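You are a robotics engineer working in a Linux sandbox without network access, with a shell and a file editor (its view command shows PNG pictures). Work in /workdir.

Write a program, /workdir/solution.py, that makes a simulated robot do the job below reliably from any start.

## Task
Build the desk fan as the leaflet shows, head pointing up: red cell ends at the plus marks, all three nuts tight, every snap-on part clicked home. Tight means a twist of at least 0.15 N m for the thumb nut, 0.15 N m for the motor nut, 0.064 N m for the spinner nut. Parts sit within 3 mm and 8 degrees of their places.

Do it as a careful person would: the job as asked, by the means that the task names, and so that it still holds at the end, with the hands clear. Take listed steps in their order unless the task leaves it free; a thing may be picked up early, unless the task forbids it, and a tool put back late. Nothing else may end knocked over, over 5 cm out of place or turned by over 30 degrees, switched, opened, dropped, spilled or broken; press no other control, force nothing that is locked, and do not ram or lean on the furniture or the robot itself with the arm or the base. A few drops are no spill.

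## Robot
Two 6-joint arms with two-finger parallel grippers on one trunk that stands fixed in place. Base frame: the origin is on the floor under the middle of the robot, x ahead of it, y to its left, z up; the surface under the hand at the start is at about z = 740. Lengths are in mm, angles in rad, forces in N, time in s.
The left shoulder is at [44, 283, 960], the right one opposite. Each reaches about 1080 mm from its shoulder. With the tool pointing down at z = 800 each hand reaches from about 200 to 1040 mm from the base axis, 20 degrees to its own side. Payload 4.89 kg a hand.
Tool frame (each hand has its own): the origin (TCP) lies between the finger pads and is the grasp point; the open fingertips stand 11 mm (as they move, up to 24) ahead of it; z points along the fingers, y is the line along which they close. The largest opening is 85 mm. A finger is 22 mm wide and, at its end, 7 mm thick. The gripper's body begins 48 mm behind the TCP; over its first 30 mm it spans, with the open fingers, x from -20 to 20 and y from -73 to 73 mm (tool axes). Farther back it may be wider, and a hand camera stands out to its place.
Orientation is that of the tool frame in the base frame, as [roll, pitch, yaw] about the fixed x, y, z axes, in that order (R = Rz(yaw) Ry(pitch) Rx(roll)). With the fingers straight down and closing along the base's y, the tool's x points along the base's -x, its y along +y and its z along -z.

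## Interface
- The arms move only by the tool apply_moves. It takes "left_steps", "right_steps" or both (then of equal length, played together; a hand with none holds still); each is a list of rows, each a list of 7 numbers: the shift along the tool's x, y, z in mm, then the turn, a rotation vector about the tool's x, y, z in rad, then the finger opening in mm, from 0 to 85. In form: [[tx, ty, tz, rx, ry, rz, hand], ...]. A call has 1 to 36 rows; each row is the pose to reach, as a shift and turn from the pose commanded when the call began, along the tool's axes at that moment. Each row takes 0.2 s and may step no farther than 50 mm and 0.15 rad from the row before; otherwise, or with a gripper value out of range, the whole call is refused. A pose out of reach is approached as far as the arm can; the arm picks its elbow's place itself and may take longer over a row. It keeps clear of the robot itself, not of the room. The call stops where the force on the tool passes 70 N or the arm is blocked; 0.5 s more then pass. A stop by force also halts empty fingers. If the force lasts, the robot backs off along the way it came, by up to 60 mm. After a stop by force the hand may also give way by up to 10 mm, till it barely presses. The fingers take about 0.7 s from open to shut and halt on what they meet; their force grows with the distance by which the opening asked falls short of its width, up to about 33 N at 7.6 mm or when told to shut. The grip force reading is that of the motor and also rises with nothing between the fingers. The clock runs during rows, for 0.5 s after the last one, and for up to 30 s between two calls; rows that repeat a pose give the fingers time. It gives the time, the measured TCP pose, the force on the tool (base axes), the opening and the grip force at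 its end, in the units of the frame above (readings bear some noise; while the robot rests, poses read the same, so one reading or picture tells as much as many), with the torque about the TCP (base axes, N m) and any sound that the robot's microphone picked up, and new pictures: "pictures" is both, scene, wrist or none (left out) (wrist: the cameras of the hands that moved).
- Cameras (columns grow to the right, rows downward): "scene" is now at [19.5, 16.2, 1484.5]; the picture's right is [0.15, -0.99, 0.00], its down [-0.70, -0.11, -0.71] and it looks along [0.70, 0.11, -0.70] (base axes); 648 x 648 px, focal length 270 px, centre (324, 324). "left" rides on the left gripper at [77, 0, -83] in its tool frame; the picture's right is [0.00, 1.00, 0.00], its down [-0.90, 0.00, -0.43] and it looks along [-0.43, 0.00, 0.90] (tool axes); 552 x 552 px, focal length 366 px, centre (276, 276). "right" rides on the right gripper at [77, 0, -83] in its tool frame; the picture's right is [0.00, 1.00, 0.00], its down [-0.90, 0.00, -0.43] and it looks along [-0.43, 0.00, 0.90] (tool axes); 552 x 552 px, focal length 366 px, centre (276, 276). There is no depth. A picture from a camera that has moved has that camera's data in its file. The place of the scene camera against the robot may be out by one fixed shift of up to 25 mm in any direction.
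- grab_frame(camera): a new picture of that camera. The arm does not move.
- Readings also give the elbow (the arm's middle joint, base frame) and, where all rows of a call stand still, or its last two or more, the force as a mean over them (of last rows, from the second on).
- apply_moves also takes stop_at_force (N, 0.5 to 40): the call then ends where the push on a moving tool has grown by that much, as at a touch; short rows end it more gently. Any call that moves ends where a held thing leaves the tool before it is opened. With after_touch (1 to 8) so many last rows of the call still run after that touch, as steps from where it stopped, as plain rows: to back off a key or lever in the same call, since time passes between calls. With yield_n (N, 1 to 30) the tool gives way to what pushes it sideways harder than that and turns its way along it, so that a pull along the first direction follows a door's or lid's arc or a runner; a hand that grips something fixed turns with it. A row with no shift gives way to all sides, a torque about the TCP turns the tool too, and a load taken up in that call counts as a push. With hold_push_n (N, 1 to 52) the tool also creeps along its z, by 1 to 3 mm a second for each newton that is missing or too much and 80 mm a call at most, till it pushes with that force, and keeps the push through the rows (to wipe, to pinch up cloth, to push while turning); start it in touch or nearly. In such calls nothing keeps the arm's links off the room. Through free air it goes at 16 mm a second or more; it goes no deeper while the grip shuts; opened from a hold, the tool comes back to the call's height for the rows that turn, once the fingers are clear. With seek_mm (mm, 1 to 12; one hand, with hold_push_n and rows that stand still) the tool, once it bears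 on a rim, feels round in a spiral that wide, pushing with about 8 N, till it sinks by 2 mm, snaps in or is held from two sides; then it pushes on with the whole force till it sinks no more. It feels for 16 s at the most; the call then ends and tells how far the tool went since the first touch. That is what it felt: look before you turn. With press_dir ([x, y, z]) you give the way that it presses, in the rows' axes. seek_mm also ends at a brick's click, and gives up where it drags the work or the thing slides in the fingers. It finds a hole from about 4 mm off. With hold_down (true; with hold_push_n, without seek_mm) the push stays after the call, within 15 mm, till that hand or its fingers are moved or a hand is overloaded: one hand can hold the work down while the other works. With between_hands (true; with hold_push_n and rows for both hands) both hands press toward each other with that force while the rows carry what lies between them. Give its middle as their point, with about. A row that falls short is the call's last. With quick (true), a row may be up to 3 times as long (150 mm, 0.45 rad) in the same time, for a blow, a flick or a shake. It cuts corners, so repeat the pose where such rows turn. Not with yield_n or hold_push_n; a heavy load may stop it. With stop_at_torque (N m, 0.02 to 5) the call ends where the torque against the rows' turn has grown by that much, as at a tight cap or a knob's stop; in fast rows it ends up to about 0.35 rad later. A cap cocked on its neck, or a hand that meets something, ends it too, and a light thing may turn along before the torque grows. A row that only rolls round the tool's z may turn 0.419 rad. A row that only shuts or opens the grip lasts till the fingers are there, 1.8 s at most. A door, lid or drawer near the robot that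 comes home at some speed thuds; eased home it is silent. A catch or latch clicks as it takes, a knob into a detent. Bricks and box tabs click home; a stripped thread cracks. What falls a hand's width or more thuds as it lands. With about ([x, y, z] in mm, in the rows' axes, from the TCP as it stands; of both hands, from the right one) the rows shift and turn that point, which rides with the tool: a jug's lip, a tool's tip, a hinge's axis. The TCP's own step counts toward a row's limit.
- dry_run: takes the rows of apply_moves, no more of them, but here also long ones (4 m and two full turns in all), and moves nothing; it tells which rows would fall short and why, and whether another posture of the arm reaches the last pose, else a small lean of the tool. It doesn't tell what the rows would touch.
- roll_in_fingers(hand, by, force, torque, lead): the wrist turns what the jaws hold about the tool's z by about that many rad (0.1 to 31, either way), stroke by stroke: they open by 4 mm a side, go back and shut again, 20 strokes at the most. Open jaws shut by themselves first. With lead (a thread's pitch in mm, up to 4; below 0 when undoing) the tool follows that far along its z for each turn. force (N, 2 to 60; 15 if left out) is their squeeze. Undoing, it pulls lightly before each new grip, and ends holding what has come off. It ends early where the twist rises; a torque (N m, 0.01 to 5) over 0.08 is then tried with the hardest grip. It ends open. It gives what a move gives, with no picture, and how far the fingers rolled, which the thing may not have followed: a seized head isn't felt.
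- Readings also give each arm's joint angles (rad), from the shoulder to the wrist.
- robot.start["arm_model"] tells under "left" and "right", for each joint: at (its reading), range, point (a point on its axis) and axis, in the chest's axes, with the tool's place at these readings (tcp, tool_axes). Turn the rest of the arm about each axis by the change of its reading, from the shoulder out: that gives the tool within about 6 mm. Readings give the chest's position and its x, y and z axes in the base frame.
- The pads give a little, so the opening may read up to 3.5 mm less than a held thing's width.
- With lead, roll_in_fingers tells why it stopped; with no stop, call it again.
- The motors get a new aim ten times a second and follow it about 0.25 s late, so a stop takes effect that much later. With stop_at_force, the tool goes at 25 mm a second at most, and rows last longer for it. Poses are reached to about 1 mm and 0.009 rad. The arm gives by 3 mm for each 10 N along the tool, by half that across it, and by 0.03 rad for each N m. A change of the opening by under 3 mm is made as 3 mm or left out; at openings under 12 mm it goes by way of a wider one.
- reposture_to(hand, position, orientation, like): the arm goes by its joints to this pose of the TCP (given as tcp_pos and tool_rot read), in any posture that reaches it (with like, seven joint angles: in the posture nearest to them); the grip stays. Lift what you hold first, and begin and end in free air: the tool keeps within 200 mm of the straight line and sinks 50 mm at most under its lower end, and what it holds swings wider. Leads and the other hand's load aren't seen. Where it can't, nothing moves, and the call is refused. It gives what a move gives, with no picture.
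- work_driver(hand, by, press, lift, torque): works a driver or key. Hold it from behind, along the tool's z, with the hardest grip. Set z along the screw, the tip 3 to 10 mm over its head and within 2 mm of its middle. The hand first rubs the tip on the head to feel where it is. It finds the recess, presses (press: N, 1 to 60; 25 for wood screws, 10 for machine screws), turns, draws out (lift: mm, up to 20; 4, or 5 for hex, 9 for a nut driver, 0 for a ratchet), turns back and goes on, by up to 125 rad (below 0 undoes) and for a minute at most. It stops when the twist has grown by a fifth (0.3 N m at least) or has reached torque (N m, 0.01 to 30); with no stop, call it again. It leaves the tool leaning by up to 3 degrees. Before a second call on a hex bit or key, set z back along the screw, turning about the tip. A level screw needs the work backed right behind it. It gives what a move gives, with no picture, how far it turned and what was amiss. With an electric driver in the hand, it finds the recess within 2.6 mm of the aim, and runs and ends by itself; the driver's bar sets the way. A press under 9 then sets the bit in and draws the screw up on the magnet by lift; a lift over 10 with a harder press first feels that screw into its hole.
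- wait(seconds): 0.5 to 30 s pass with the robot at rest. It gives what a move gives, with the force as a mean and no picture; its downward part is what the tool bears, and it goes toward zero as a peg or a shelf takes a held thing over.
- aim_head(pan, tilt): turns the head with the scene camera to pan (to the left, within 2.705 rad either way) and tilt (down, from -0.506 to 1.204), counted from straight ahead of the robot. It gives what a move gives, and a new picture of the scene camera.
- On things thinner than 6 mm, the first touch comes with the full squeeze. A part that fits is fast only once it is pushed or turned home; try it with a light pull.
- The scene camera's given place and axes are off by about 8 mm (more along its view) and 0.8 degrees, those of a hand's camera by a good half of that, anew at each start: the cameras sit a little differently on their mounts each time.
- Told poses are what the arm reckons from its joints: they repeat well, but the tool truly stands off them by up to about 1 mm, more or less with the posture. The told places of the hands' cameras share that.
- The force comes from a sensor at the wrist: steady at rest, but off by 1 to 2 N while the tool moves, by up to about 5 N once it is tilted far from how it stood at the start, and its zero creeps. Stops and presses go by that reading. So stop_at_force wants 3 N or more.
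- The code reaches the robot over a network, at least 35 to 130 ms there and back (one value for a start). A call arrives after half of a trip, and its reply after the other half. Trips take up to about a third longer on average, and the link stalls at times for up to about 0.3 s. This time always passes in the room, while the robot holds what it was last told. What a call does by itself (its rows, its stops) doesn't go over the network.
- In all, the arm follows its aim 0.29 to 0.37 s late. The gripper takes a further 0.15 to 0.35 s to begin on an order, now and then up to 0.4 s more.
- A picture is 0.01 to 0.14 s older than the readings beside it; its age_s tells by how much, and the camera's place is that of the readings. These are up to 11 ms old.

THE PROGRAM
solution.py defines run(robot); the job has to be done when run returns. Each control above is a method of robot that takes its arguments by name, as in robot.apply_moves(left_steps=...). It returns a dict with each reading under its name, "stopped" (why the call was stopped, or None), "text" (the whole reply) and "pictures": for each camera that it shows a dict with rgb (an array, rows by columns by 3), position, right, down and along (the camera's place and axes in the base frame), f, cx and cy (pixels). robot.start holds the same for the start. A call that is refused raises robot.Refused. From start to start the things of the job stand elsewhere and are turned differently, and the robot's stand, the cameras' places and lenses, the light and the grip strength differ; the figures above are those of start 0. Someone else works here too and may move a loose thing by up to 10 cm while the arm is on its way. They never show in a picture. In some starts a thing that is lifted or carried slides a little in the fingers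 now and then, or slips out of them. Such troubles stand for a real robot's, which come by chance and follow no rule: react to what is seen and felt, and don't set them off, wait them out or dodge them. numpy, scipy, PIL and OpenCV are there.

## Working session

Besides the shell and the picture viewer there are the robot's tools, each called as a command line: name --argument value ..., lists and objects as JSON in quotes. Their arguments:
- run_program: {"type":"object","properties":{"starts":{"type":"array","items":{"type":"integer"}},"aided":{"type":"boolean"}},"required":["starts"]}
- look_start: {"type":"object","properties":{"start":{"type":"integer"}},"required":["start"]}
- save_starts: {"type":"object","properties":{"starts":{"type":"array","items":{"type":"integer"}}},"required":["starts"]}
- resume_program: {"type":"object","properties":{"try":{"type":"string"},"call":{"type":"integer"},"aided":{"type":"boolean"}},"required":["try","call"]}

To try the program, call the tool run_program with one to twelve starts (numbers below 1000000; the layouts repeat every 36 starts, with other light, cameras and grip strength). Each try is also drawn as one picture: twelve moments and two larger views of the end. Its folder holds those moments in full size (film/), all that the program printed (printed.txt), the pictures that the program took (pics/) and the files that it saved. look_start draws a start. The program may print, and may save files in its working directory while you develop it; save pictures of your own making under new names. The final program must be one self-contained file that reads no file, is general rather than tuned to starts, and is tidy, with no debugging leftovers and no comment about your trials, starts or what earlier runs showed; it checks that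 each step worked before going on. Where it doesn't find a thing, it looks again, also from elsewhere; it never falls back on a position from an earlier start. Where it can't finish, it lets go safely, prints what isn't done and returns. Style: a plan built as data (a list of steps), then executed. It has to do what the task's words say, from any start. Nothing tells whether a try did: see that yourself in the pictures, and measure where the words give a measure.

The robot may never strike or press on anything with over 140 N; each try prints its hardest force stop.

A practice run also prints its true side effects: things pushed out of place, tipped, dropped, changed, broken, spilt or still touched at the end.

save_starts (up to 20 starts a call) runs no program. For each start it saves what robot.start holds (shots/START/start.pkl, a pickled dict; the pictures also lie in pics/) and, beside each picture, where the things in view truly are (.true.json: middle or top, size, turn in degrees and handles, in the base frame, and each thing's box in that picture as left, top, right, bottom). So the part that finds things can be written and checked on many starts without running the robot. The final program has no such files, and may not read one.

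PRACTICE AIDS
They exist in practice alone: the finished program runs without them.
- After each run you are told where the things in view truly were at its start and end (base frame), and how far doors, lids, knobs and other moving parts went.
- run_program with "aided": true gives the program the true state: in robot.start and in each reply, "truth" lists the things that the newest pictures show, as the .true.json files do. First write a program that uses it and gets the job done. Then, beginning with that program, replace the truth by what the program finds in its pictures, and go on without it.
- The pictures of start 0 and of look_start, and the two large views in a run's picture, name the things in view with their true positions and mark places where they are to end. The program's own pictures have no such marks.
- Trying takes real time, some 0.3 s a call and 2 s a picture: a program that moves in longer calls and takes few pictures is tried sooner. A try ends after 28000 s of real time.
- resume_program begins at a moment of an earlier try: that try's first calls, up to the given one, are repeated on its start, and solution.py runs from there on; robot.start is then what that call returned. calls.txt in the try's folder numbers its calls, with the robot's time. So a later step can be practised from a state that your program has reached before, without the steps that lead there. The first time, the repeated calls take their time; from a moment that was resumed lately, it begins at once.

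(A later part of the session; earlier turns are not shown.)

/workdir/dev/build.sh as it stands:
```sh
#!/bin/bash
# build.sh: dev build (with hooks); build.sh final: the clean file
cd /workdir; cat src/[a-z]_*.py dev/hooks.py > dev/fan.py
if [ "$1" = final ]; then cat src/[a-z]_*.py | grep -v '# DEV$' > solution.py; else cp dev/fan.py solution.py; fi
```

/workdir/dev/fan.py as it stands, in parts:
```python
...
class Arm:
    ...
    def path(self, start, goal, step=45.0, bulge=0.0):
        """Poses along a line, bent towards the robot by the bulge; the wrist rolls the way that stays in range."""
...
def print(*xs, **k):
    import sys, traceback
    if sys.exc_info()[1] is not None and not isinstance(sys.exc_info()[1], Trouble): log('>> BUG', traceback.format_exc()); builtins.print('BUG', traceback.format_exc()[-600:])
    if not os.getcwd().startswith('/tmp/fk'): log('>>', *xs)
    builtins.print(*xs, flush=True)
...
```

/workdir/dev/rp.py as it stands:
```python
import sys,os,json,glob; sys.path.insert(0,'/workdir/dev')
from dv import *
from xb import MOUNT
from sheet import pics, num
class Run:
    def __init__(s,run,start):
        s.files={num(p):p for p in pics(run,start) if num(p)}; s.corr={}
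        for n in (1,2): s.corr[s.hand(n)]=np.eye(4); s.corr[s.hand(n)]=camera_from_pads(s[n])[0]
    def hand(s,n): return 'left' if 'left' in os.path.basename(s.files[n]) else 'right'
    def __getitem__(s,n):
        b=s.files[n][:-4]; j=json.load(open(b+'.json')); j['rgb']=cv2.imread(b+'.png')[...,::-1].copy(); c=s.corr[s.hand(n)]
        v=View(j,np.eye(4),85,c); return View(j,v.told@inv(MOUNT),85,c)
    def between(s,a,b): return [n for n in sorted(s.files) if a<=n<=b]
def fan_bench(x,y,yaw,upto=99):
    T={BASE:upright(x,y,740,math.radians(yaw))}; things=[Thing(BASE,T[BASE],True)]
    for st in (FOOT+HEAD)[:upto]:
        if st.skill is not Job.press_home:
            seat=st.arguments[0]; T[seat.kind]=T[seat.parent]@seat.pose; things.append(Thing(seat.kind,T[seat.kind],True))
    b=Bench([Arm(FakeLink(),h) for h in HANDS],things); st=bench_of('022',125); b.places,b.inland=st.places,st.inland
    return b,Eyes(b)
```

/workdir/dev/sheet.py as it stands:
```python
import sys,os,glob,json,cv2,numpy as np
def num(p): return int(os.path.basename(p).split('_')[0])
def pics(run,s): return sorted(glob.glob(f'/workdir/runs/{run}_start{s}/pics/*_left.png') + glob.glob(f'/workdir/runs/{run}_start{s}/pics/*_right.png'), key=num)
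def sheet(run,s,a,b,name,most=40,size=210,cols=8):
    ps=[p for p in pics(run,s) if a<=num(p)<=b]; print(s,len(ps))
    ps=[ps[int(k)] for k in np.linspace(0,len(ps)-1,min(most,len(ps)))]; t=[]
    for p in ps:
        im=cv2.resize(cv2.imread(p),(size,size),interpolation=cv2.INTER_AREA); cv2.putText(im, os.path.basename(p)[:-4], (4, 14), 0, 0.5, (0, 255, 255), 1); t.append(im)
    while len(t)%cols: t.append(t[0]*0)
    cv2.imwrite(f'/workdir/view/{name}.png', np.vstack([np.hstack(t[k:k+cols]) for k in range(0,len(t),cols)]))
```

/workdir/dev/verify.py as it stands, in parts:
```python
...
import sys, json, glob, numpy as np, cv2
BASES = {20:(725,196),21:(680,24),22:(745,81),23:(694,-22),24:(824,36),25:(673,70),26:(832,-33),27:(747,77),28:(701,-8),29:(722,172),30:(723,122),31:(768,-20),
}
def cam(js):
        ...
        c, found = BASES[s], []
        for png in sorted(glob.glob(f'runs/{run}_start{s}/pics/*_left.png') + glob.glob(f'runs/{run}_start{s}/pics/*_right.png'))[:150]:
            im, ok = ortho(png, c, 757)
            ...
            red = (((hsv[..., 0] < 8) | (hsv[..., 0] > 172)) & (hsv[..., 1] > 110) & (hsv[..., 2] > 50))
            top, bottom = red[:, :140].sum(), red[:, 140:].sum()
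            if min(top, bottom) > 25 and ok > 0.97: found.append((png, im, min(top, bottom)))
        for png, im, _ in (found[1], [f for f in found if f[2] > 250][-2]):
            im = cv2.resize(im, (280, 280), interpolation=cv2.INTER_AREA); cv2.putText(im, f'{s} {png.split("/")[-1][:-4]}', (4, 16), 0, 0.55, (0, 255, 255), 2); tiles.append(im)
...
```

```bash
cd /workdir; grep -h "check domed" runs/022_start*/log.txt | cut -c1-170; grep -l "domed guard does not sit\|motor guard does not sit" runs/0*/printed.txt runs/0*/log.txt 2>/dev/null; cat dev/t205.py; dev/build.sh; cd dev; time python3 fake.py 0 | tail -8
```

```text
  [834] check domed guard (0.1,0.5,-0.3 y-0.2 t0.2) 0.91 814 0.73 TRUE[-1.   0.6  0.6] z889 t0
  [752] check domed guard (0.0,-0.1,-0.2 y0.2 t0.2) 0.88 813 0.73 TRUE[-1.1  0.2  1. ] z889 t0
  [724] check domed guard (0.0,0.0,-0.1 y-0.5 t0.1) 0.88 817 0.71 TRUE[-0.4  0.5  0.8] z889 t0
  [713] check domed guard (0.6,-0.9,-0.5 y-0.4 t0.2) 0.84 793 0.72 TRUE[-1.2  0.3  1. ] z889 t0
  [766] check domed guard (0.3,0.0,-0.2 y0.1 t0.1) 0.85 799 0.71 TRUE[0.5 0.  0.3] z889 t0
  [1035] check domed guard (-0.0,-0.1,-0.2 y-0.3 t0.0) 0.90 802 0.71 TRUE[-1.7  0.8  1.3] z889 t0
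  [780] check domed guard (-0.2,0.2,-0.2 y0.1 t0.0) 0.78 813 0.67 TRUE[ 0.  -0.9  1.4] z889 t0
  [831] check domed guard (0.7,-0.1,-0.0 y0.2 t0.1) 0.88 812 0.72 TRUE[ 0.6 -0.5  1. ] z889 t0
  [735] check domed guard (-0.5,-1.0,-0.1 y-0.3 t0.2) 0.84 801 0.71 TRUE[ 0.2 -0.5  1.8] z889 t0
  [725] check domed guard (-0.1,-0.2,-0.3 y0.1 t0.1) 0.87 823 0.72 TRUE[0.7 0.1 0. ] z889 t0
  [744] check domed guard (-0.3,-0.1,-0.2 y-0.2 t0.1) 0.84 817 0.69 TRUE[-0.6  0.3  1. ] z889 t0
  [781] check domed guard (-0.4,0.5,-0.1 y-0.1 t0.2) 0.80 781 0.68 TRUE[-0.9  0.3  1.7] z889 t0
from rp import *
R=Run('024',205); V=[R[n] for n in (269,271,273)]
for tag,ch in (('as is',np.eye(4)),('z+4',frame((0,0,4))),('z-4',frame((0,0,-4))),('z-9',frame((0,0,-9))),('tilt4',turned(x=.07)),('x+3',frame((3,0,0))),('tilt4 z-4',frame((0,0,-4))@turned(y=.07))):
    b,e=fan_bench(670,69.5,-86.5,5); deck=b.fitted(DECK); deck.fast=True; deck.pose=deck.pose@ch
    print(tag,[ '%.2f/%d'%(f.share,f.count) for f in (e.fit_fan(V,4,deck),e.fit_fan(V,4))])
def held(n,w):
    v=R[n]; b=R.files[n][:-4]; j=json.load(open(b+'.json')); j['rgb']=v.rgb; return View(j,v.tool,w,R.corr[R.hand(n)])
print(R.between(244,269))
from PIL import Image
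row([Image.fromarray(R[n].rgb).resize((400,400)) for n in R.between(248,262)],'t205.png')
  [742] ! heard: snap
  [743] ! heard: snap
== hub plug @760 t=1295 cpu=38 mem=137 17:32
  [760] take left hub plug(935.2,65.8,739.5 y0.0 t0.0) cost 5.7 taking 2.8 lean 20 w 38.2
  [779] ! heard: snap
== pivot caps still home @788 t=1334 cpu=40 mem=137 17:32
The fan is built.
t 1338 calls 789 pics 199 cpu 39
real	0m39.552s
user	0m39.574s
sys	0m0.112s
```

```bash
cd /workdir; dev/build.sh final; python3 dev/unused.py; awk 'length>120' solution.py; grep -n "DEV\|note(\|keep_views" solution.py; python3 -c "import solution; print('ok')"; python3 -m pyflakes solution.py 2>/dev/null; cp solution.py /tmp/final_025.py; rm -rf /tmp/src_025; cp -r src /tmp/src_025; wc -l solution.py
```

```text
unused def run
2613 lines
ok
2613 solution.py
```

run_program --starts '[1000,1111,2222,3333,4444,5555,6666,7777,8888,61,70,245]'

```text
start 1000: the program ran to its end; ended at 2005 s after 937 calls; force stops 0; side effects: none; picture: runs/025_start1000/film.png
truly, at the start (base frame, mm): round fan base middle [698.0, -9.0, 772.0], turned -93.0 degrees; steel ballast middle [577.0, 24.0, 750.0], turned 116.0 degrees; long cell middle [612.0, 374.0, 757.0], turned 15.0 degrees; long cell middle [628.0, 457.0, 749.0], turned 163.0 degrees; fan yoke middle [789.0, 217.0, 781.0], turned -91.0 degrees; motor guard middle [678.0, -195.0, 769.0], turned -89.0 degrees; large motor middle [587.0, -361.0, 774.0], turned -132.0 degrees; large rotor middle [816.0, 413.0, 751.0], turned 112.0 degrees; domed guard middle [827.0, -415.0, 759.0], turned -73.0 degrees; speed board middle [912.0, 51.0, 755.0], turned -147.0 degrees; base deck middle [629.0, 169.0, 750.0], turned 3.0 degrees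; speed knob middle [939.0, 103.0, 747.0], turned -8.0 degrees; thumb nut middle [584.0, -57.0, 748.0], turned 152.0 degrees; pivot cap middle [847.0, 153.0, 748.0], turned -4.0 degrees; pivot cap middle [851.0, -94.0, 748.0], turned -93.0 degrees; motor nut middle [832.0, -167.0, 749.0], turned -177.0 degrees
truly, at the end (base frame, mm): round fan base middle [699.0, -2.0, 772.0], turned -89.0 degrees; fan yoke middle [699.0, -3.0, 823.0], turned -91.0 degrees; motor guard middle [699.0, -2.0, 845.0], turned -91.0 degrees; large rotor middle [697.0, -1.0, 864.0], turned 54.0 degrees; domed guard middle [699.0, -3.0, 889.0], turned -91.0 degrees; base deck middle [699.0, -2.0, 776.0], turned -89.0 degrees; speed knob middle [656.0, -3.0, 781.0], turned -89.0 degrees; pivot cap middle [700.0, 83.0, 864.0], turned -91.0 degrees; pivot cap middle [697.0, -89.0, 864.0], turned -91.0 degrees; motor nut middle [699.0, -2.0, 843.0], turned -164.0 degrees; guard rivet middle [782.0, -3.0, 878.0], turned -79.0 degrees; guard rivet middle [616.0, -1.0, 878.0], turned -29.0 degrees; hub plug middle [699.0, -3.0, 907.0], turned -92.0 degrees; cell holder middle [621.0, 341.0, 750.0], turned -75.0 degrees
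ballast: the fingers met something on their way to the ballast.
ballast: the ballast is no longer as it was.
motor guard: the motor guard is no longer as it was.
The push pin has shifted in the fingers.
The fan is built.

start 1111: the program ran to its end; ended at 2071 s after 956 calls; force stops 0; side effects: none; picture: runs/025_start1111/film.png
truly, at the start (base frame, mm): round fan base middle [763.0, -21.0, 772.0], turned -99.0 degrees; steel ballast middle [622.0, 33.0, 750.0], turned -85.0 degrees; long cell middle [622.0, 455.0, 749.0], turned -128.0 degrees; long cell middle [580.0, 292.0, 753.0], turned -137.0 degrees; fan yoke middle [804.0, 174.0, 781.0], turned -96.0 degrees; motor guard middle [697.0, -218.0, 769.0], turned -95.0 degrees; large motor middle [964.0, -307.0, 774.0], turned -164.0 degrees; large rotor middle [822.0, 383.0, 751.0], turned -84.0 degrees; domed guard middle [827.0, -469.0, 759.0], turned 31.0 degrees; speed board middle [957.0, 346.0, 755.0], turned -10.0 degrees; base deck middle [661.0, 167.0, 750.0], turned -85.0 degrees; speed knob middle [877.0, -82.0, 747.0], turned 124.0 degrees; thumb nut middle [625.0, -69.0, 748.0], turned -130.0 degrees; pivot cap middle [944.0, 269.0, 748.0], turned -13.0 degrees; pivot cap middle [926.0, -146.0, 748.0], turned 168.0 degrees; motor nut middle [899.0, -235.0, 749.0], turned -103.0 degrees
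truly, at the end (base frame, mm): round fan base middle [767.0, -20.0, 772.0], turned -100.0 degrees; fan yoke middle [767.0, -19.0, 823.0], turned -101.0 degrees; motor guard middle [767.0, -19.0, 845.0], turned -101.0 degrees; large rotor middle [770.0, -20.0, 864.0], turned -100.0 degrees; domed guard middle [767.0, -20.0, 889.0], turned 79.0 degrees; base deck middle [767.0, -20.0, 776.0], turned -101.0 degrees; speed knob middle [725.0, -12.0, 781.0], turned -100.0 degrees; pivot cap middle [784.0, 65.0, 864.0], turned 78.0 degrees; pivot cap middle [750.0, -104.0, 864.0], turned -101.0 degrees; motor nut middle [767.0, -19.0, 843.0], turned -85.0 degrees; guard rivet middle [848.0, -36.0, 878.0], turned -44.0 degrees; guard rivet middle [686.0, -3.0, 878.0], turned -175.0 degrees; hub plug middle [767.0, -20.0, 907.0], turned -113.0 degrees; cell holder middle [642.0, 330.0, 750.0], turned -87.0 degrees
The cell has shifted in the fingers.
The cell has shifted in the fingers.
The motor guard has shifted in the fingers.
first pivot cap: the pivot cap slipped out of the fingers.
The pivot cap has shifted in the fingers.
The fan is built.

start 2222: the program ran to its end; ended at 2096 s after 942 calls; force stops 0; side effects: none; picture: runs/025_start2222/film.png
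truly, at the start (base frame, mm): round fan base middle [833.0, -30.0, 772.0], turned -90.0 degrees; steel ballast middle [625.0, -6.0, 750.0], turned -88.0 degrees; long cell middle [710.0, 476.0, 749.0], turned 92.0 degrees; long cell middle [773.0, 299.0, 749.0], turned 79.0 degrees; fan yoke middle [857.0, 189.0, 781.0], turned -93.0 degrees; motor guard middle [722.0, -220.0, 769.0], turned -86.0 degrees; large motor middle [962.0, -24.0, 774.0], turned 81.0 degrees; large rotor middle [929.0, 436.0, 751.0], turned -123.0 degrees; domed guard middle [813.0, -450.0, 759.0], turned 152.0 degrees; speed board middle [917.0, 134.0, 755.0], turned 75.0 degrees; base deck middle [714.0, 160.0, 750.0], turned -103.0 degrees; speed knob middle [962.0, 26.0, 747.0], turned -28.0 degrees; thumb nut middle [693.0, -78.0, 748.0], turned 126.0 degrees; pivot cap middle [921.0, 225.0, 748.0], turned -36.0 degrees; pivot cap middle [972.0, -131.0, 748.0], turned -106.0 degrees; motor nut middle [872.0, -264.0, 749.0], turned 13.0 degrees
truly, at the end (base frame, mm): round fan base middle [832.0, -28.0, 772.0], turned -93.0 degrees; fan yoke middle [833.0, -28.0, 823.0], turned 87.0 degrees; motor guard middle [833.0, -27.0, 845.0], turned -93.0 degrees; large rotor middle [835.0, -29.0, 864.0], turned -129.0 degrees; domed guard middle [832.0, -27.0, 889.0], turned -93.0 degrees; base deck middle [832.0, -28.0, 776.0], turned -92.0 degrees; speed knob middle [789.0, -26.0, 781.0], turned -93.0 degrees; pivot cap middle [837.0, 58.0, 864.0], turned -93.0 degrees; pivot cap middle [828.0, -114.0, 864.0], turned -93.0 degrees; motor nut middle [833.0, -27.0, 843.0], turned -4.0 degrees; guard rivet middle [750.0, -23.0, 878.0], turned -26.0 degrees; guard rivet middle [916.0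, -32.0, 878.0], turned 167.0 degrees; hub plug middle [832.0, -27.0, 907.0], turned 89.0 degrees; cell holder middle [692.0, 330.0, 750.0], turned -87.0 degrees
second cell: the fingers did not close on the cell.
second cell: the cell is no longer as it was.
The yoke has shifted in the fingers.
The fan is built.

start 3333: the program ran to its end; ended at 1850 s after 875 calls; force stops 0; side effects: none; picture: runs/025_start3333/film.png
truly, at the start (base frame, mm): round fan base middle [674.0, 25.0, 772.0], turned -85.0 degrees; steel ballast middle [556.0, 88.0, 750.0], turned -111.0 degrees; long cell middle [545.0, 500.0, 749.0], turned 23.0 degrees; long cell middle [592.0, 376.0, 757.0], turned 3.0 degrees; fan yoke middle [744.0, 215.0, 781.0], turned -84.0 degrees; motor guard middle [644.0, -176.0, 769.0], turned -80.0 degrees; large motor middle [564.0, 28.0, 774.0], turned 80.0 degrees; large rotor middle [841.0, 412.0, 751.0], turned -19.0 degrees; domed guard middle [685.0, -416.0, 759.0], turned -162.0 degrees; speed board middle [706.0, 399.0, 755.0], turned 54.0 degrees; base deck middle [586.0, 225.0, 750.0], turned 171.0 degrees; speed knob middle [880.0, 93.0, 747.0], turned -18.0 degrees; thumb nut middle [517.0, 25.0, 748.0], turned -86.0 degrees; pivot cap middle [859.0, -195.0, 748.0], turned 90.0 degrees; pivot cap middle [806.0, 183.0, 748.0], turned 10.0 degrees; motor nut middle [834.0, -71.0, 749.0], turned -95.0 degrees
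truly, at the end (base frame, mm): round fan base middle [676.0, 26.0, 772.0], turned -87.0 degrees; fan yoke middle [676.0, 27.0, 823.0], turned -88.0 degrees; motor guard middle [677.0, 27.0, 845.0], turned -88.0 degrees; large rotor middle [679.0, 29.0, 864.0], turned -52.0 degrees; domed guard middle [677.0, 27.0, 889.0], turned -88.0 degrees; base deck middle [676.0, 26.0, 776.0], turned -87.0 degrees; speed knob middle [633.0, 23.0, 781.0], turned -87.0 degrees; pivot cap middle [680.0, -59.0, 864.0], turned 92.0 degrees; pivot cap middle [673.0, 112.0, 864.0], turned -87.0 degrees; motor nut middle [677.0, 27.0, 843.0], turned -77.0 degrees; guard rivet middle [594.0, 24.0, 878.0], turned 10.0 degrees; guard rivet middle [760.0, 30.0, 878.0], turned 157.0 degrees; hub plug middle [677.0, 27.0, 907.0], turned -127.0 degrees; cell holder middle [592.0, 380.0, 750.0], turned -87.0 degrees
The pivot cap has shifted in the fingers.
The fan is built.

start 4444: the program ran to its end; ended at 1931 s after 931 calls; force stops 0; side effects: none; picture: runs/025_start4444/film.png
truly, at the start (base frame, mm): round fan base middle [641.0, -11.0, 772.0], turned -88.0 degrees; steel ballast middle [468.0, 33.0, 750.0], turned -7.0 degrees; long cell middle [528.0, 354.0, 757.0], turned -1.0 degrees; long cell middle [527.0, 316.0, 757.0], turned -1.0 degrees; fan yoke middle [687.0, 196.0, 781.0], turned -90.0 degrees; motor guard middle [610.0, -222.0, 769.0], turned -94.0 degrees; large motor middle [531.0, -28.0, 774.0], turned -42.0 degrees; large rotor middle [804.0, 443.0, 751.0], turned 9.0 degrees; domed guard middle [677.0, -458.0, 759.0], turned 33.0 degrees; speed board middle [839.0, 199.0, 755.0], turned -30.0 degrees; base deck middle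 [573.0, 166.0, 750.0], turned -83.0 degrees; speed knob middle [750.0, -86.0, 747.0], turned -28.0 degrees; thumb nut middle [495.0, -88.0, 748.0], turned 167.0 degrees; pivot cap middle [829.0, 131.0, 748.0], turned -105.0 degrees; pivot cap middle [797.0, 86.0, 748.0], turned -63.0 degrees; motor nut middle [820.0, -236.0, 749.0], turned -69.0 degrees
truly, at the end (base frame, mm): round fan base middle [642.0, -11.0, 772.0], turned -88.0 degrees; fan yoke middle [642.0, -11.0, 823.0], turned -89.0 degrees; motor guard middle [642.0, -12.0, 845.0], turned -89.0 degrees; large rotor middle [643.0, -9.0, 864.0], turned -17.0 degrees; domed guard middle [643.0, -12.0, 889.0], turned 91.0 degrees; base deck middle [642.0, -11.0, 776.0], turned -88.0 degrees; speed knob middle [599.0, -13.0, 781.0], turned -88.0 degrees; pivot cap middle [643.0, -97.0, 864.0], turned 91.0 degrees; pivot cap middle [641.0, 75.0, 864.0], turned -89.0 degrees; motor nut middle [642.0, -12.0, 843.0], turned -36.0 degrees; guard rivet middle [725.0, -11.0, 878.0], turned 173.0 degrees; guard rivet middle [559.0, -13.0, 878.0], turned 171.0 degrees; hub plug middle [643.0, -12.0, 907.0], turned 57.0 degrees; cell holder middle [527.0, 320.0, 750.0], turned -91.0 degrees
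ballast: the fingers did not close on the ballast.
ballast: the ballast is no longer as it was.
The cell has shifted in the fingers.
The speed board has shifted in the fingers.
deck: the deck slipped out of the fingers.
The motor guard has shifted in the fingers.
The fan is built.

start 5555: the program ran to its end; ended at 1861 s after 872 calls; force stops 0; side effects: none; picture: runs/025_start5555/film.png
truly, at the start (base frame, mm): round fan base middle [697.0, 85.0, 772.0], turned -90.0 degrees; steel ballast middle [560.0, 118.0, 750.0], turned 2.0 degrees; long cell middle [629.0, 591.0, 749.0], turned -135.0 degrees; long cell middle [542.0, 530.0, 749.0], turned 58.0 degrees; fan yoke middle [735.0, 271.0, 781.0], turned -96.0 degrees; motor guard middle [597.0, -110.0, 769.0], turned -10.0 degrees; large motor middle [816.0, 133.0, 774.0], turned -146.0 degrees; large rotor middle [876.0, 541.0, 751.0], turned 19.0 degrees; domed guard middle [712.0, -359.0, 759.0], turned 172.0 degrees; speed board middle [861.0, 298.0, 755.0], turned 89.0 degrees; base deck middle [583.0, 260.0, 750.0], turned 68.0 degrees; speed knob middle [810.0, 194.0, 747.0], turned -153.0 degrees; thumb nut middle [544.0, 55.0, 748.0], turned 174.0 degrees; pivot cap middle [934.0, 412.0, 748.0], turned -45.0 degrees; pivot cap middle [832.0, -54.0, 748.0], turned -162.0 degrees; motor nut middle [799.0, -145.0, 749.0], turned 7.0 degrees
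truly, at the end (base frame, mm): round fan base middle [699.0, 86.0, 772.0], turned -90.0 degrees; fan yoke middle [699.0, 87.0, 823.0], turned 87.0 degrees; motor guard middle [699.0, 87.0, 845.0], turned 87.0 degrees; large rotor middle [700.0, 90.0, 864.0], turned -20.0 degrees; domed guard middle [699.0, 87.0, 889.0], turned -92.0 degrees; base deck middle [699.0, 86.0, 776.0], turned -91.0 degrees; speed knob middle [656.0, 86.0, 781.0], turned -89.0 degrees; pivot cap middle [703.0, 173.0, 864.0], turned -93.0 degrees; pivot cap middle [695.0, 1.0, 864.0], turned -93.0 degrees; motor nut middle [699.0, 87.0, 843.0], turned 35.0 degrees; guard rivet middle [782.0, 83.0, 878.0], turned 162.0 degrees; guard rivet middle [616.0, 90.0, 878.0], turned 79.0 degrees; hub plug middle [699.0, 87.0, 907.0], turned -37.0 degrees; cell holder middle [592.0, 430.0, 750.0], turned -87.0 degrees
The speed board has shifted in the fingers.
The pivot cap has shifted in the fingers.
The spinner nut has shifted in the fingers.
The fan is built.

start 6666: the program ran to its end; ended at 1807 s after 847 calls; force stops 0; side effects: none; picture: runs/025_start6666/film.png
truly, at the start (base frame, mm): round fan base middle [770.0, 130.0, 772.0], turned -96.0 degrees; steel ballast middle [629.0, 198.0, 750.0], turned -74.0 degrees; long cell middle [784.0, 394.0, 749.0], turned -154.0 degrees; long cell middle [607.0, 561.0, 749.0], turned 69.0 degrees; fan yoke middle [846.0, 327.0, 781.0], turned -94.0 degrees; motor guard middle [756.0, -76.0, 769.0], turned -89.0 degrees; large motor middle [896.0, 16.0, 774.0], turned -101.0 degrees; large rotor middle [883.0, 582.0, 751.0], turned -34.0 degrees; domed guard middle [773.0, -323.0, 759.0], turned 139.0 degrees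; speed board middle [1001.0, 429.0, 755.0], turned 14.0 degrees; base deck middle [726.0, 311.0, 750.0], turned -94.0 degrees; speed knob middle [993.0, 175.0, 747.0], turned 116.0 degrees; thumb nut middle [646.0, 73.0, 748.0], turned 127.0 degrees; pivot cap middle [980.0, 364.0, 748.0], turned 71.0 degrees; pivot cap middle [946.0, 305.0, 748.0], turned -86.0 degrees; motor nut middle [968.0, -53.0, 749.0], turned 83.0 degrees
truly, at the end (base frame, mm): round fan base middle [772.0, 129.0, 772.0], turned -100.0 degrees; fan yoke middle [772.0, 129.0, 823.0], turned 80.0 degrees; motor guard middle [772.0, 130.0, 845.0], turned -100.0 degrees; large rotor middle [775.0, 131.0, 864.0], turned -64.0 degrees; domed guard middle [772.0, 130.0, 889.0], turned -100.0 degrees; base deck middle [772.0, 129.0, 776.0], turned -99.0 degrees; speed knob middle [729.0, 136.0, 781.0], turned -100.0 degrees; pivot cap middle [787.0, 214.0, 864.0], turned -99.0 degrees; pivot cap middle [757.0, 45.0, 864.0], turned -100.0 degrees; motor nut middle [772.0, 130.0, 843.0], turned 119.0 degrees; guard rivet middle [690.0, 144.0, 878.0], turned -8.0 degrees; guard rivet middle [854.0, 116.0, 878.0], turned 96.0 degrees; hub plug middle [772.0, 130.0, 907.0], turned 150.0 degrees; cell holder middle [702.0, 474.0, 750.0], turned -99.0 degrees
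The fan is built.

start 7777: the program ran to its end; ended at 2019 s after 899 calls; force stops 0; side effects: none; picture: runs/025_start7777/film.png
truly, at the start (base frame, mm): round fan base middle [639.0, 186.0, 772.0], turned -85.0 degrees; steel ballast middle [501.0, 255.0, 750.0], turned 112.0 degrees; long cell middle [593.0, 697.0, 749.0], turned 115.0 degrees; long cell middle [552.0, 613.0, 749.0], turned 0.0 degrees; fan yoke middle [738.0, 446.0, 781.0], turned 50.0 degrees; motor guard middle [575.0, -11.0, 769.0], turned -96.0 degrees; large motor middle [648.0, -167.0, 774.0], turned 69.0 degrees; large rotor middle [855.0, 638.0, 751.0], turned -83.0 degrees; domed guard middle [822.0, -160.0, 759.0], turned 7.0 degrees; speed board middle [816.0, 311.0, 755.0], turned 60.0 degrees; base deck middle [536.0, 380.0, 750.0], turned -87.0 degrees; thumb nut middle [507.0, 155.0, 748.0], turned 57.0 degrees; pivot cap middle [811.0, 195.0, 748.0], turned -97.0 degrees; pivot cap middle [786.0, 147.0, 748.0], turned -121.0 degrees; motor nut middle [722.0, -21.0, 749.0], turned -91.0 degrees; spinner nut middle [574.0, -215.0, 748.0], turned 88.0 degrees
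truly, at the end (base frame, mm): round fan base middle [643.0, 186.0, 772.0], turned -86.0 degrees; fan yoke middle [643.0, 186.0, 823.0], turned -87.0 degrees; motor guard middle [643.0, 186.0, 845.0], turned -87.0 degrees; large rotor middle [644.0, 183.0, 864.0], turned -159.0 degrees; domed guard middle [644.0, 185.0, 889.0], turned 93.0 degrees; base deck middle [643.0, 186.0, 776.0], turned -86.0 degrees; speed knob middle [600.0, 183.0, 781.0], turned -86.0 degrees; pivot cap middle [647.0, 101.0, 864.0], turned 93.0 degrees; pivot cap middle [639.0, 272.0, 864.0], turned -87.0 degrees; motor nut middle [643.0, 186.0, 843.0], turned -119.0 degrees; guard rivet middle [726.0, 190.0, 878.0], turned -164.0 degrees; guard rivet middle [560.0, 182.0, 878.0], turned 53.0 degrees; hub plug middle [644.0, 185.0, 907.0], turned -73.0 degrees; cell holder middle [542.0, 530.0, 750.0], turned -87.0 degrees
The speed board has shifted in the fingers.
The motor does not go in yet.
The motor has shifted in the fingers.
motor nut: the motor nut slipped out of the fingers.
The domed guard has shifted in the fingers.
The fan is built.

start 8888: the program ran to its end; ended at 2657 s after 1229 calls; force stops 0; side effects: none; picture: runs/025_start8888/film.png
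truly, at the start (base frame, mm): round fan base middle [784.0, 73.0, 772.0], turned -84.0 degrees; steel ballast middle [620.0, 99.0, 750.0], turned -111.0 degrees; long cell middle [705.0, 588.0, 749.0], turned -115.0 degrees; long cell middle [798.0, 447.0, 749.0], turned 129.0 degrees; fan yoke middle [862.0, 268.0, 781.0], turned -84.0 degrees; motor guard middle [742.0, -120.0, 769.0], turned -85.0 degrees; large motor middle [685.0, -274.0, 774.0], turned -116.0 degrees; large rotor middle [969.0, 520.0, 751.0], turned 52.0 degrees; domed guard middle [868.0, -346.0, 759.0], turned 173.0 degrees; speed board middle [990.0, 366.0, 755.0], turned -93.0 degrees; base deck middle [700.0, 279.0, 750.0], turned 98.0 degrees; speed knob middle [924.0, 116.0, 747.0], turned -171.0 degrees; thumb nut middle [636.0, 45.0, 748.0], turned -172.0 degrees; pivot cap middle [945.0, 174.0, 748.0], turned -137.0 degrees; pivot cap middle [996.0, 233.0, 748.0], turned -177.0 degrees; motor nut middle [895.0, -163.0, 749.0], turned -56.0 degrees
truly, at the end (base frame, mm): round fan base middle [787.0, 74.0, 772.0], turned -85.0 degrees; fan yoke middle [787.0, 75.0, 823.0], turned -87.0 degrees; motor guard middle [787.0, 75.0, 845.0], turned -87.0 degrees; large rotor middle [786.0, 77.0, 864.0], turned 58.0 degrees; domed guard middle [787.0, 75.0, 889.0], turned -86.0 degrees; base deck middle [787.0, 74.0, 776.0], turned -85.0 degrees; speed knob middle [744.0, 71.0, 781.0], turned -85.0 degrees; pivot cap middle [792.0, -11.0, 864.0], turned 93.0 degrees; pivot cap middle [782.0, 161.0, 864.0], turned 93.0 degrees; motor nut middle [787.0, 75.0, 843.0], turned -82.0 degrees; guard rivet middle [704.0, 70.0, 878.0], turned -71.0 degrees; guard rivet middle [870.0, 80.0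, 878.0], turned 1.0 degrees; hub plug middle [787.0, 75.0, 907.0], turned -41.0 degrees; cell holder middle [692.0, 430.0, 750.0], turned -87.0 degrees
The speed board has shifted in the fingers.
deck: the deck slipped out of the fingers.
speed knob: the speed knob slipped out of the fingers.
Trouble: the speed knob is no longer as it was.
speed knob: no hand can take the speed knob.
Trouble: the speed knob is no longer as it was.
Trouble: the speed knob is no longer as it was.
speed knob: the speed knob is no longer as it was.
speed knob: the speed knob is no longer as it was.
speed knob: no hand can take the speed knob.
Trouble: no hand can pick up the speed knob.
motor guard: the motor guard slipped out of the fingers.
The pivot cap has shifted in the fingers.
The fan is built.

start 61: the program ran to its end; ended at 2055 s after 958 calls; force stops 0; side effects: none; picture: runs/025_start61/film.png
truly, at the start (base frame, mm): round fan base middle [669.0, 69.0, 772.0], turned -87.0 degrees; steel ballast middle [475.0, 118.0, 750.0], turned -62.0 degrees; long cell middle [467.0, 446.0, 749.0], turned 142.0 degrees; long cell middle [629.0, 577.0, 749.0], turned 144.0 degrees; fan yoke middle [697.0, 275.0, 781.0], turned -93.0 degrees; motor guard middle [572.0, -120.0, 769.0], turned -86.0 degrees; large motor middle [725.0, -128.0, 774.0], turned 114.0 degrees; large rotor middle [791.0, 542.0, 751.0], turned -2.0 degrees; domed guard middle [832.0, -313.0, 759.0], turned 68.0 degrees; speed board middle [774.0, 273.0, 755.0], turned -72.0 degrees; base deck middle [543.0, 251.0, 750.0], turned -9.0 degrees; speed knob middle [823.0, 148.0, 747.0], turned -142.0 degrees; thumb nut middle [555.0, 132.0, 748.0], turned -23.0 degrees; pivot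 cap middle [624.0, 407.0, 748.0], turned -104.0 degrees; pivot cap middle [753.0, 208.0, 748.0], turned -172.0 degrees; motor nut middle [728.0, -66.0, 749.0], turned -101.0 degrees
truly, at the end (base frame, mm): round fan base middle [672.0, 68.0, 772.0], turned -88.0 degrees; fan yoke middle [673.0, 67.0, 823.0], turned 92.0 degrees; motor guard middle [673.0, 67.0, 845.0], turned -88.0 degrees; large rotor middle [675.0, 69.0, 864.0], turned -52.0 degrees; domed guard middle [672.0, 67.0, 889.0], turned 92.0 degrees; base deck middle [672.0, 68.0, 776.0], turned -88.0 degrees; speed knob middle [629.0, 66.0, 781.0], turned -88.0 degrees; pivot cap middle [670.0, 153.0, 864.0], turned 91.0 degrees; pivot cap middle [675.0, -19.0, 864.0], turned 92.0 degrees; motor nut middle [673.0, 67.0, 843.0], turned -135.0 degrees; guard rivet middle [590.0, 64.0, 878.0], turned -141.0 degrees; guard rivet middle [756.0, 69.0, 878.0], turned -105.0 degrees; hub plug middle [672.0, 67.0, 907.0], turned 19.0 degrees; cell holder middle [542.0, 430.0, 750.0], turned -87.0 degrees
first cell: the cell slipped out of the fingers.
motor nut: the motor nut slipped out of the fingers.
The rotor has shifted in the fingers.
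domed guard: the domed guard slipped out of the fingers.
The fan is built.

start 70: the program ran to its end; ended at 1909 s after 896 calls; force stops 0; side effects: none; picture: runs/025_start70/film.png
truly, at the start (base frame, mm): round fan base middle [723.0, 75.0, 772.0], turned -7.0 degrees; steel ballast middle [606.0, 144.0, 750.0], turned -141.0 degrees; long cell middle [649.0, 460.0, 757.0], turned -1.0 degrees; long cell middle [563.0, 466.0, 749.0], turned -52.0 degrees; fan yoke middle [798.0, 297.0, 781.0], turned -88.0 degrees; motor guard middle [664.0, -133.0, 769.0], turned -77.0 degrees; large motor middle [941.0, -107.0, 774.0], turned 133.0 degrees; large rotor middle [832.0, 535.0, 751.0], turned 37.0 degrees; domed guard middle [733.0, -340.0, 759.0], turned -93.0 degrees; speed board middle [924.0, 253.0, 755.0], turned 104.0 degrees; base deck middle [649.0, 269.0, 750.0], turned -78.0 degrees; speed knob middle [884.0, 319.0, 747.0], turned -112.0 degrees; thumb nut middle [574.0, 57.0, 748.0], turned 109.0 degrees; pivot cap middle [887.0, 174.0, 748.0], turned -7.0 degrees; pivot cap middle [927.0, 386.0, 748.0], turned 96.0 degrees; motor nut middle [851.0, -83.0, 749.0], turned -78.0 degrees
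truly, at the end (base frame, mm): round fan base middle [725.0, 74.0, 772.0], turned -10.0 degrees; fan yoke middle [724.0, 74.0, 823.0], turned -11.0 degrees; motor guard middle [725.0, 74.0, 845.0], turned -12.0 degrees; large rotor middle [724.0, 77.0, 864.0], turned 24.0 degrees; domed guard middle [725.0, 74.0, 889.0], turned -12.0 degrees; base deck middle [725.0, 74.0, 776.0], turned -10.0 degrees; speed knob middle [717.0, 31.0, 781.0], turned -10.0 degrees; pivot cap middle [808.0, 57.0, 864.0], turned -12.0 degrees; pivot cap middle [640.0, 91.0, 864.0], turned -11.0 degrees; motor nut middle [725.0, 74.0, 843.0], turned -73.0 degrees; guard rivet middle [708.0, -8.0, 878.0], turned 26.0 degrees; guard rivet middle [741.0, 155.0, 878.0], turned -56.0 degrees; hub plug middle [725.0, 74.0, 907.0], turned 47.0 degrees; cell holder middle [648.0, 426.0, 750.0], turned -91.0 degrees
right camera trued up: the views of the motor guard do not agree.
yoke: the yoke slipped out of the fingers.
The fan is built.

start 245: the program ran to its end; ended at 1756 s after 847 calls; force stops 0; side effects: none; picture: runs/025_start245/film.png
truly, at the start (base frame, mm): round fan base middle [720.0, 173.0, 772.0], turned -87.0 degrees; steel ballast middle [686.0, 396.0, 750.0], turned 101.0 degrees; long cell middle [600.0, 653.0, 749.0], turned 162.0 degrees; long cell middle [693.0, 530.0, 749.0], turned -34.0 degrees; fan yoke middle [751.0, 361.0, 781.0], turned -84.0 degrees; motor guard middle [602.0, -22.0, 769.0], turned -85.0 degrees; large motor middle [594.0, 198.0, 774.0], turned 59.0 degrees; large rotor middle [818.0, 625.0, 751.0], turned -177.0 degrees; domed guard middle [729.0, -271.0, 759.0], turned -11.0 degrees; speed board middle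 [936.0, 472.0, 755.0], turned 129.0 degrees; base deck middle [543.0, 366.0, 750.0], turned -63.0 degrees; speed knob middle [848.0, 405.0, 747.0], turned 153.0 degrees; thumb nut middle [593.0, 144.0, 748.0], turned 99.0 degrees; pivot cap middle [815.0, 336.0, 748.0], turned 44.0 degrees; pivot cap middle [882.0, 161.0, 748.0], turned 134.0 degrees; motor nut middle [854.0, 64.0, 749.0], turned 152.0 degrees
truly, at the end (base frame, mm): round fan base middle [723.0, 174.0, 772.0], turned -88.0 degrees; fan yoke middle [723.0, 174.0, 823.0], turned 91.0 degrees; motor guard middle [723.0, 173.0, 845.0], turned -89.0 degrees; large rotor middle [721.0, 172.0, 864.0], turned 127.0 degrees; domed guard middle [723.0, 173.0, 889.0], turned 91.0 degrees; base deck middle [723.0, 174.0, 776.0], turned -88.0 degrees; speed knob middle [680.0, 173.0, 781.0], turned -88.0 degrees; pivot cap middle [721.0, 260.0, 864.0], turned -89.0 degrees; pivot cap middle [724.0, 88.0, 864.0], turned 91.0 degrees; motor nut middle [723.0, 173.0, 843.0], turned 125.0 degrees; guard rivet middle [806.0, 175.0, 878.0], turned 36.0 degrees; guard rivet middle [640.0, 172.0, 878.0], turned -143.0 degrees; hub plug middle [723.0, 173.0, 907.0], turned -80.0 degrees; cell holder middle [592.0, 530.0, 750.0], turned -87.0 degrees
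The cell has shifted in the fingers.
second pivot cap: the fingers did not close on the pivot cap.
second pivot cap: the pivot cap is no longer as it was.
The rotor has shifted in the fingers.
The fan is built.
```

```bash
cd /workdir
python3 - <<'E'
import re
s=open('dev/verify.py').read()
s=s.replace("31:(768,-20),\n}","31:(768,-20),\n1000:(698,-6),1111:(765,-20),2222:(833,-29),3333:(675,25),4444:(641,-11),5555:(698,85),6666:(771,130),7777:(641,186),8888:(785,73),61:(670,69),70:(724,75),245:(721,173)}")
s=s.replace("+ glob.glob(f'runs/{run}_start{s}/pics/*_right.png'))[:150]","+ glob.glob(f'runs/{run}_start{s}/pics/*_right.png'), key=lambda p:int(p.split('/')[-1].split('_')[0]))[:150]")
s=s.replace("top, bottom = red[:, :140].sum(), red[:, 140:].sum()","top, bottom = (red[:140].sum(), red[140:].sum()) if s == 70 else (red[:, :140].sum(), red[:, 140:].sum())")
s=s.replace("for png, im, _ in (found[1], [f for f in found if f[2] > 250][-2]):","good=[f for f in found if f[2] > 250] or found; print(s,len(found),len(good))\n        for png, im, _ in (found[min(1,len(found)-1)], good[max(-2,-len(good))]):")
open('dev/verify.py','w').write(s)
E
python3 dev/verify.py 025 1000 1111 2222 3333 4444 5555 6666 7777 8888 61 70 245; ls runs/025_start8888 runs/025_start8888/film
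```

```text
1000 34 10
1111 32 10
2222 32 9
3333 28 15
4444 38 13
5555 23 9
6666 21 18
7777 23 7
8888 30 13
61 29 16
70 23 10
245 21 7
runs/025_start8888:
calls.txt
film
film.png
pics
printed.txt
solution.py

runs/025_start8888/film:
00_0s.png
01_78s.png
02_139s.png
03_252s.png
04_390s.png
05_613s.png
06_894s.png
07_1120s.png
08_1385s.png
09_1796s.png
10_2211s.png
11_2657s.png
```

View /workdir/view/verify_025.png

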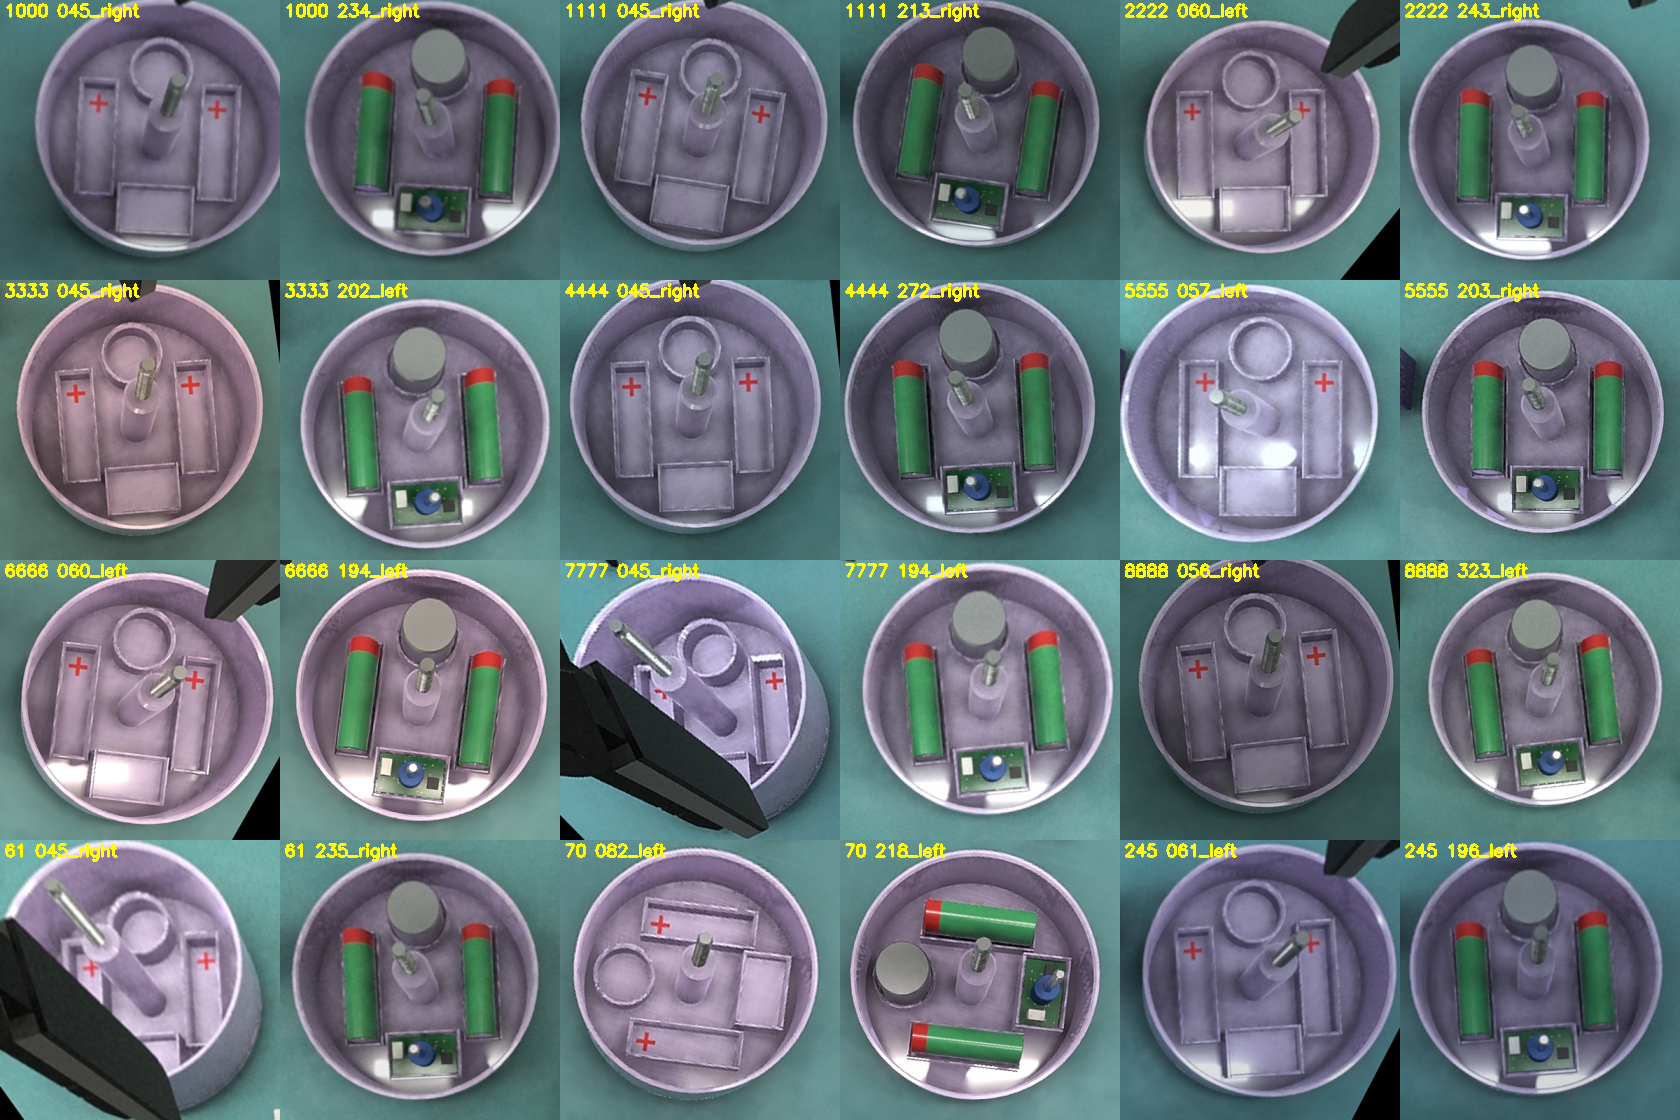

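View /workdir/runs/025_start8888/film.png

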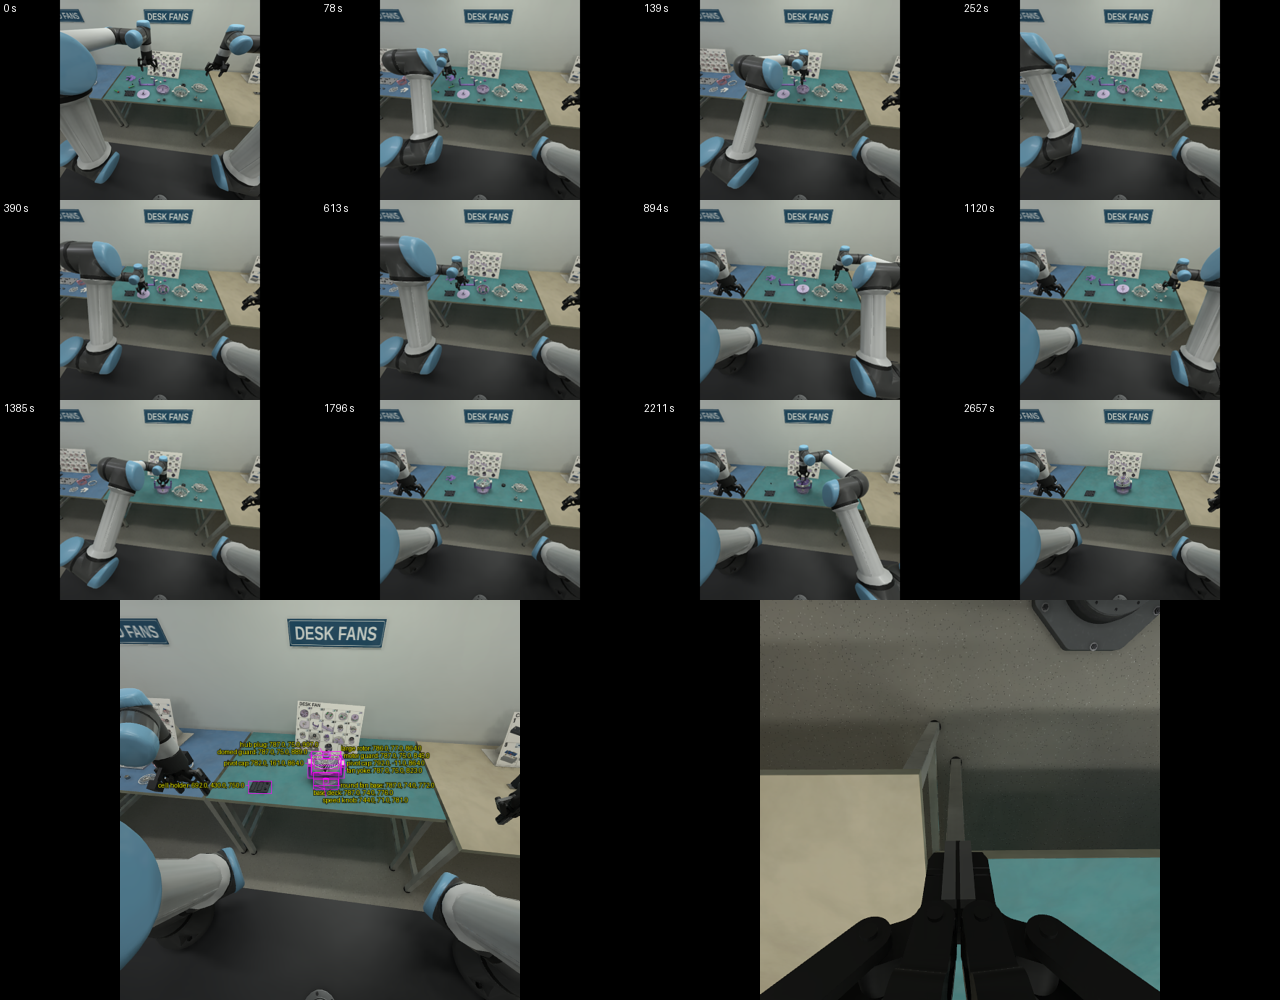

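```bash
cd /workdir; head -5 runs/025_start8888/calls.txt; grep -n "stop_at_torque" runs/025_start6666/calls.txt | head -5 | cut -c1-250; python3 - <<'E'
import sys,re; sys.path.insert(0,'dev')
from sheet import *
S=[1000,1111,2222,3333,4444,5555,6666,7777,8888,61,70,245]
t=[]
for s in S:
    p=pics('025',s)[-2]
    im=cv2.resize(cv2.imread(p)[30:470,56:496],(400,400),interpolation=cv2.INTER_AREA); cv2.putText(im,f'{s} {os.path.basename(p)[:-4]}',(4,18),0,.6,(0,255,255),2); t.append(im)
cv2.imwrite('view/end_025.png',np.vstack([np.hstack(t[k:k+4]) for k in range(0,12,4)]))
sheet('025',8888,335,700,'k8888',most=48)
E
```

```text
1 0.1 s grab_frame
2 0.8 s grab_frame
3 4.4 s apply_moves
4 6.7 s apply_moves
5 6.8 s grab_frame
8888 129
```

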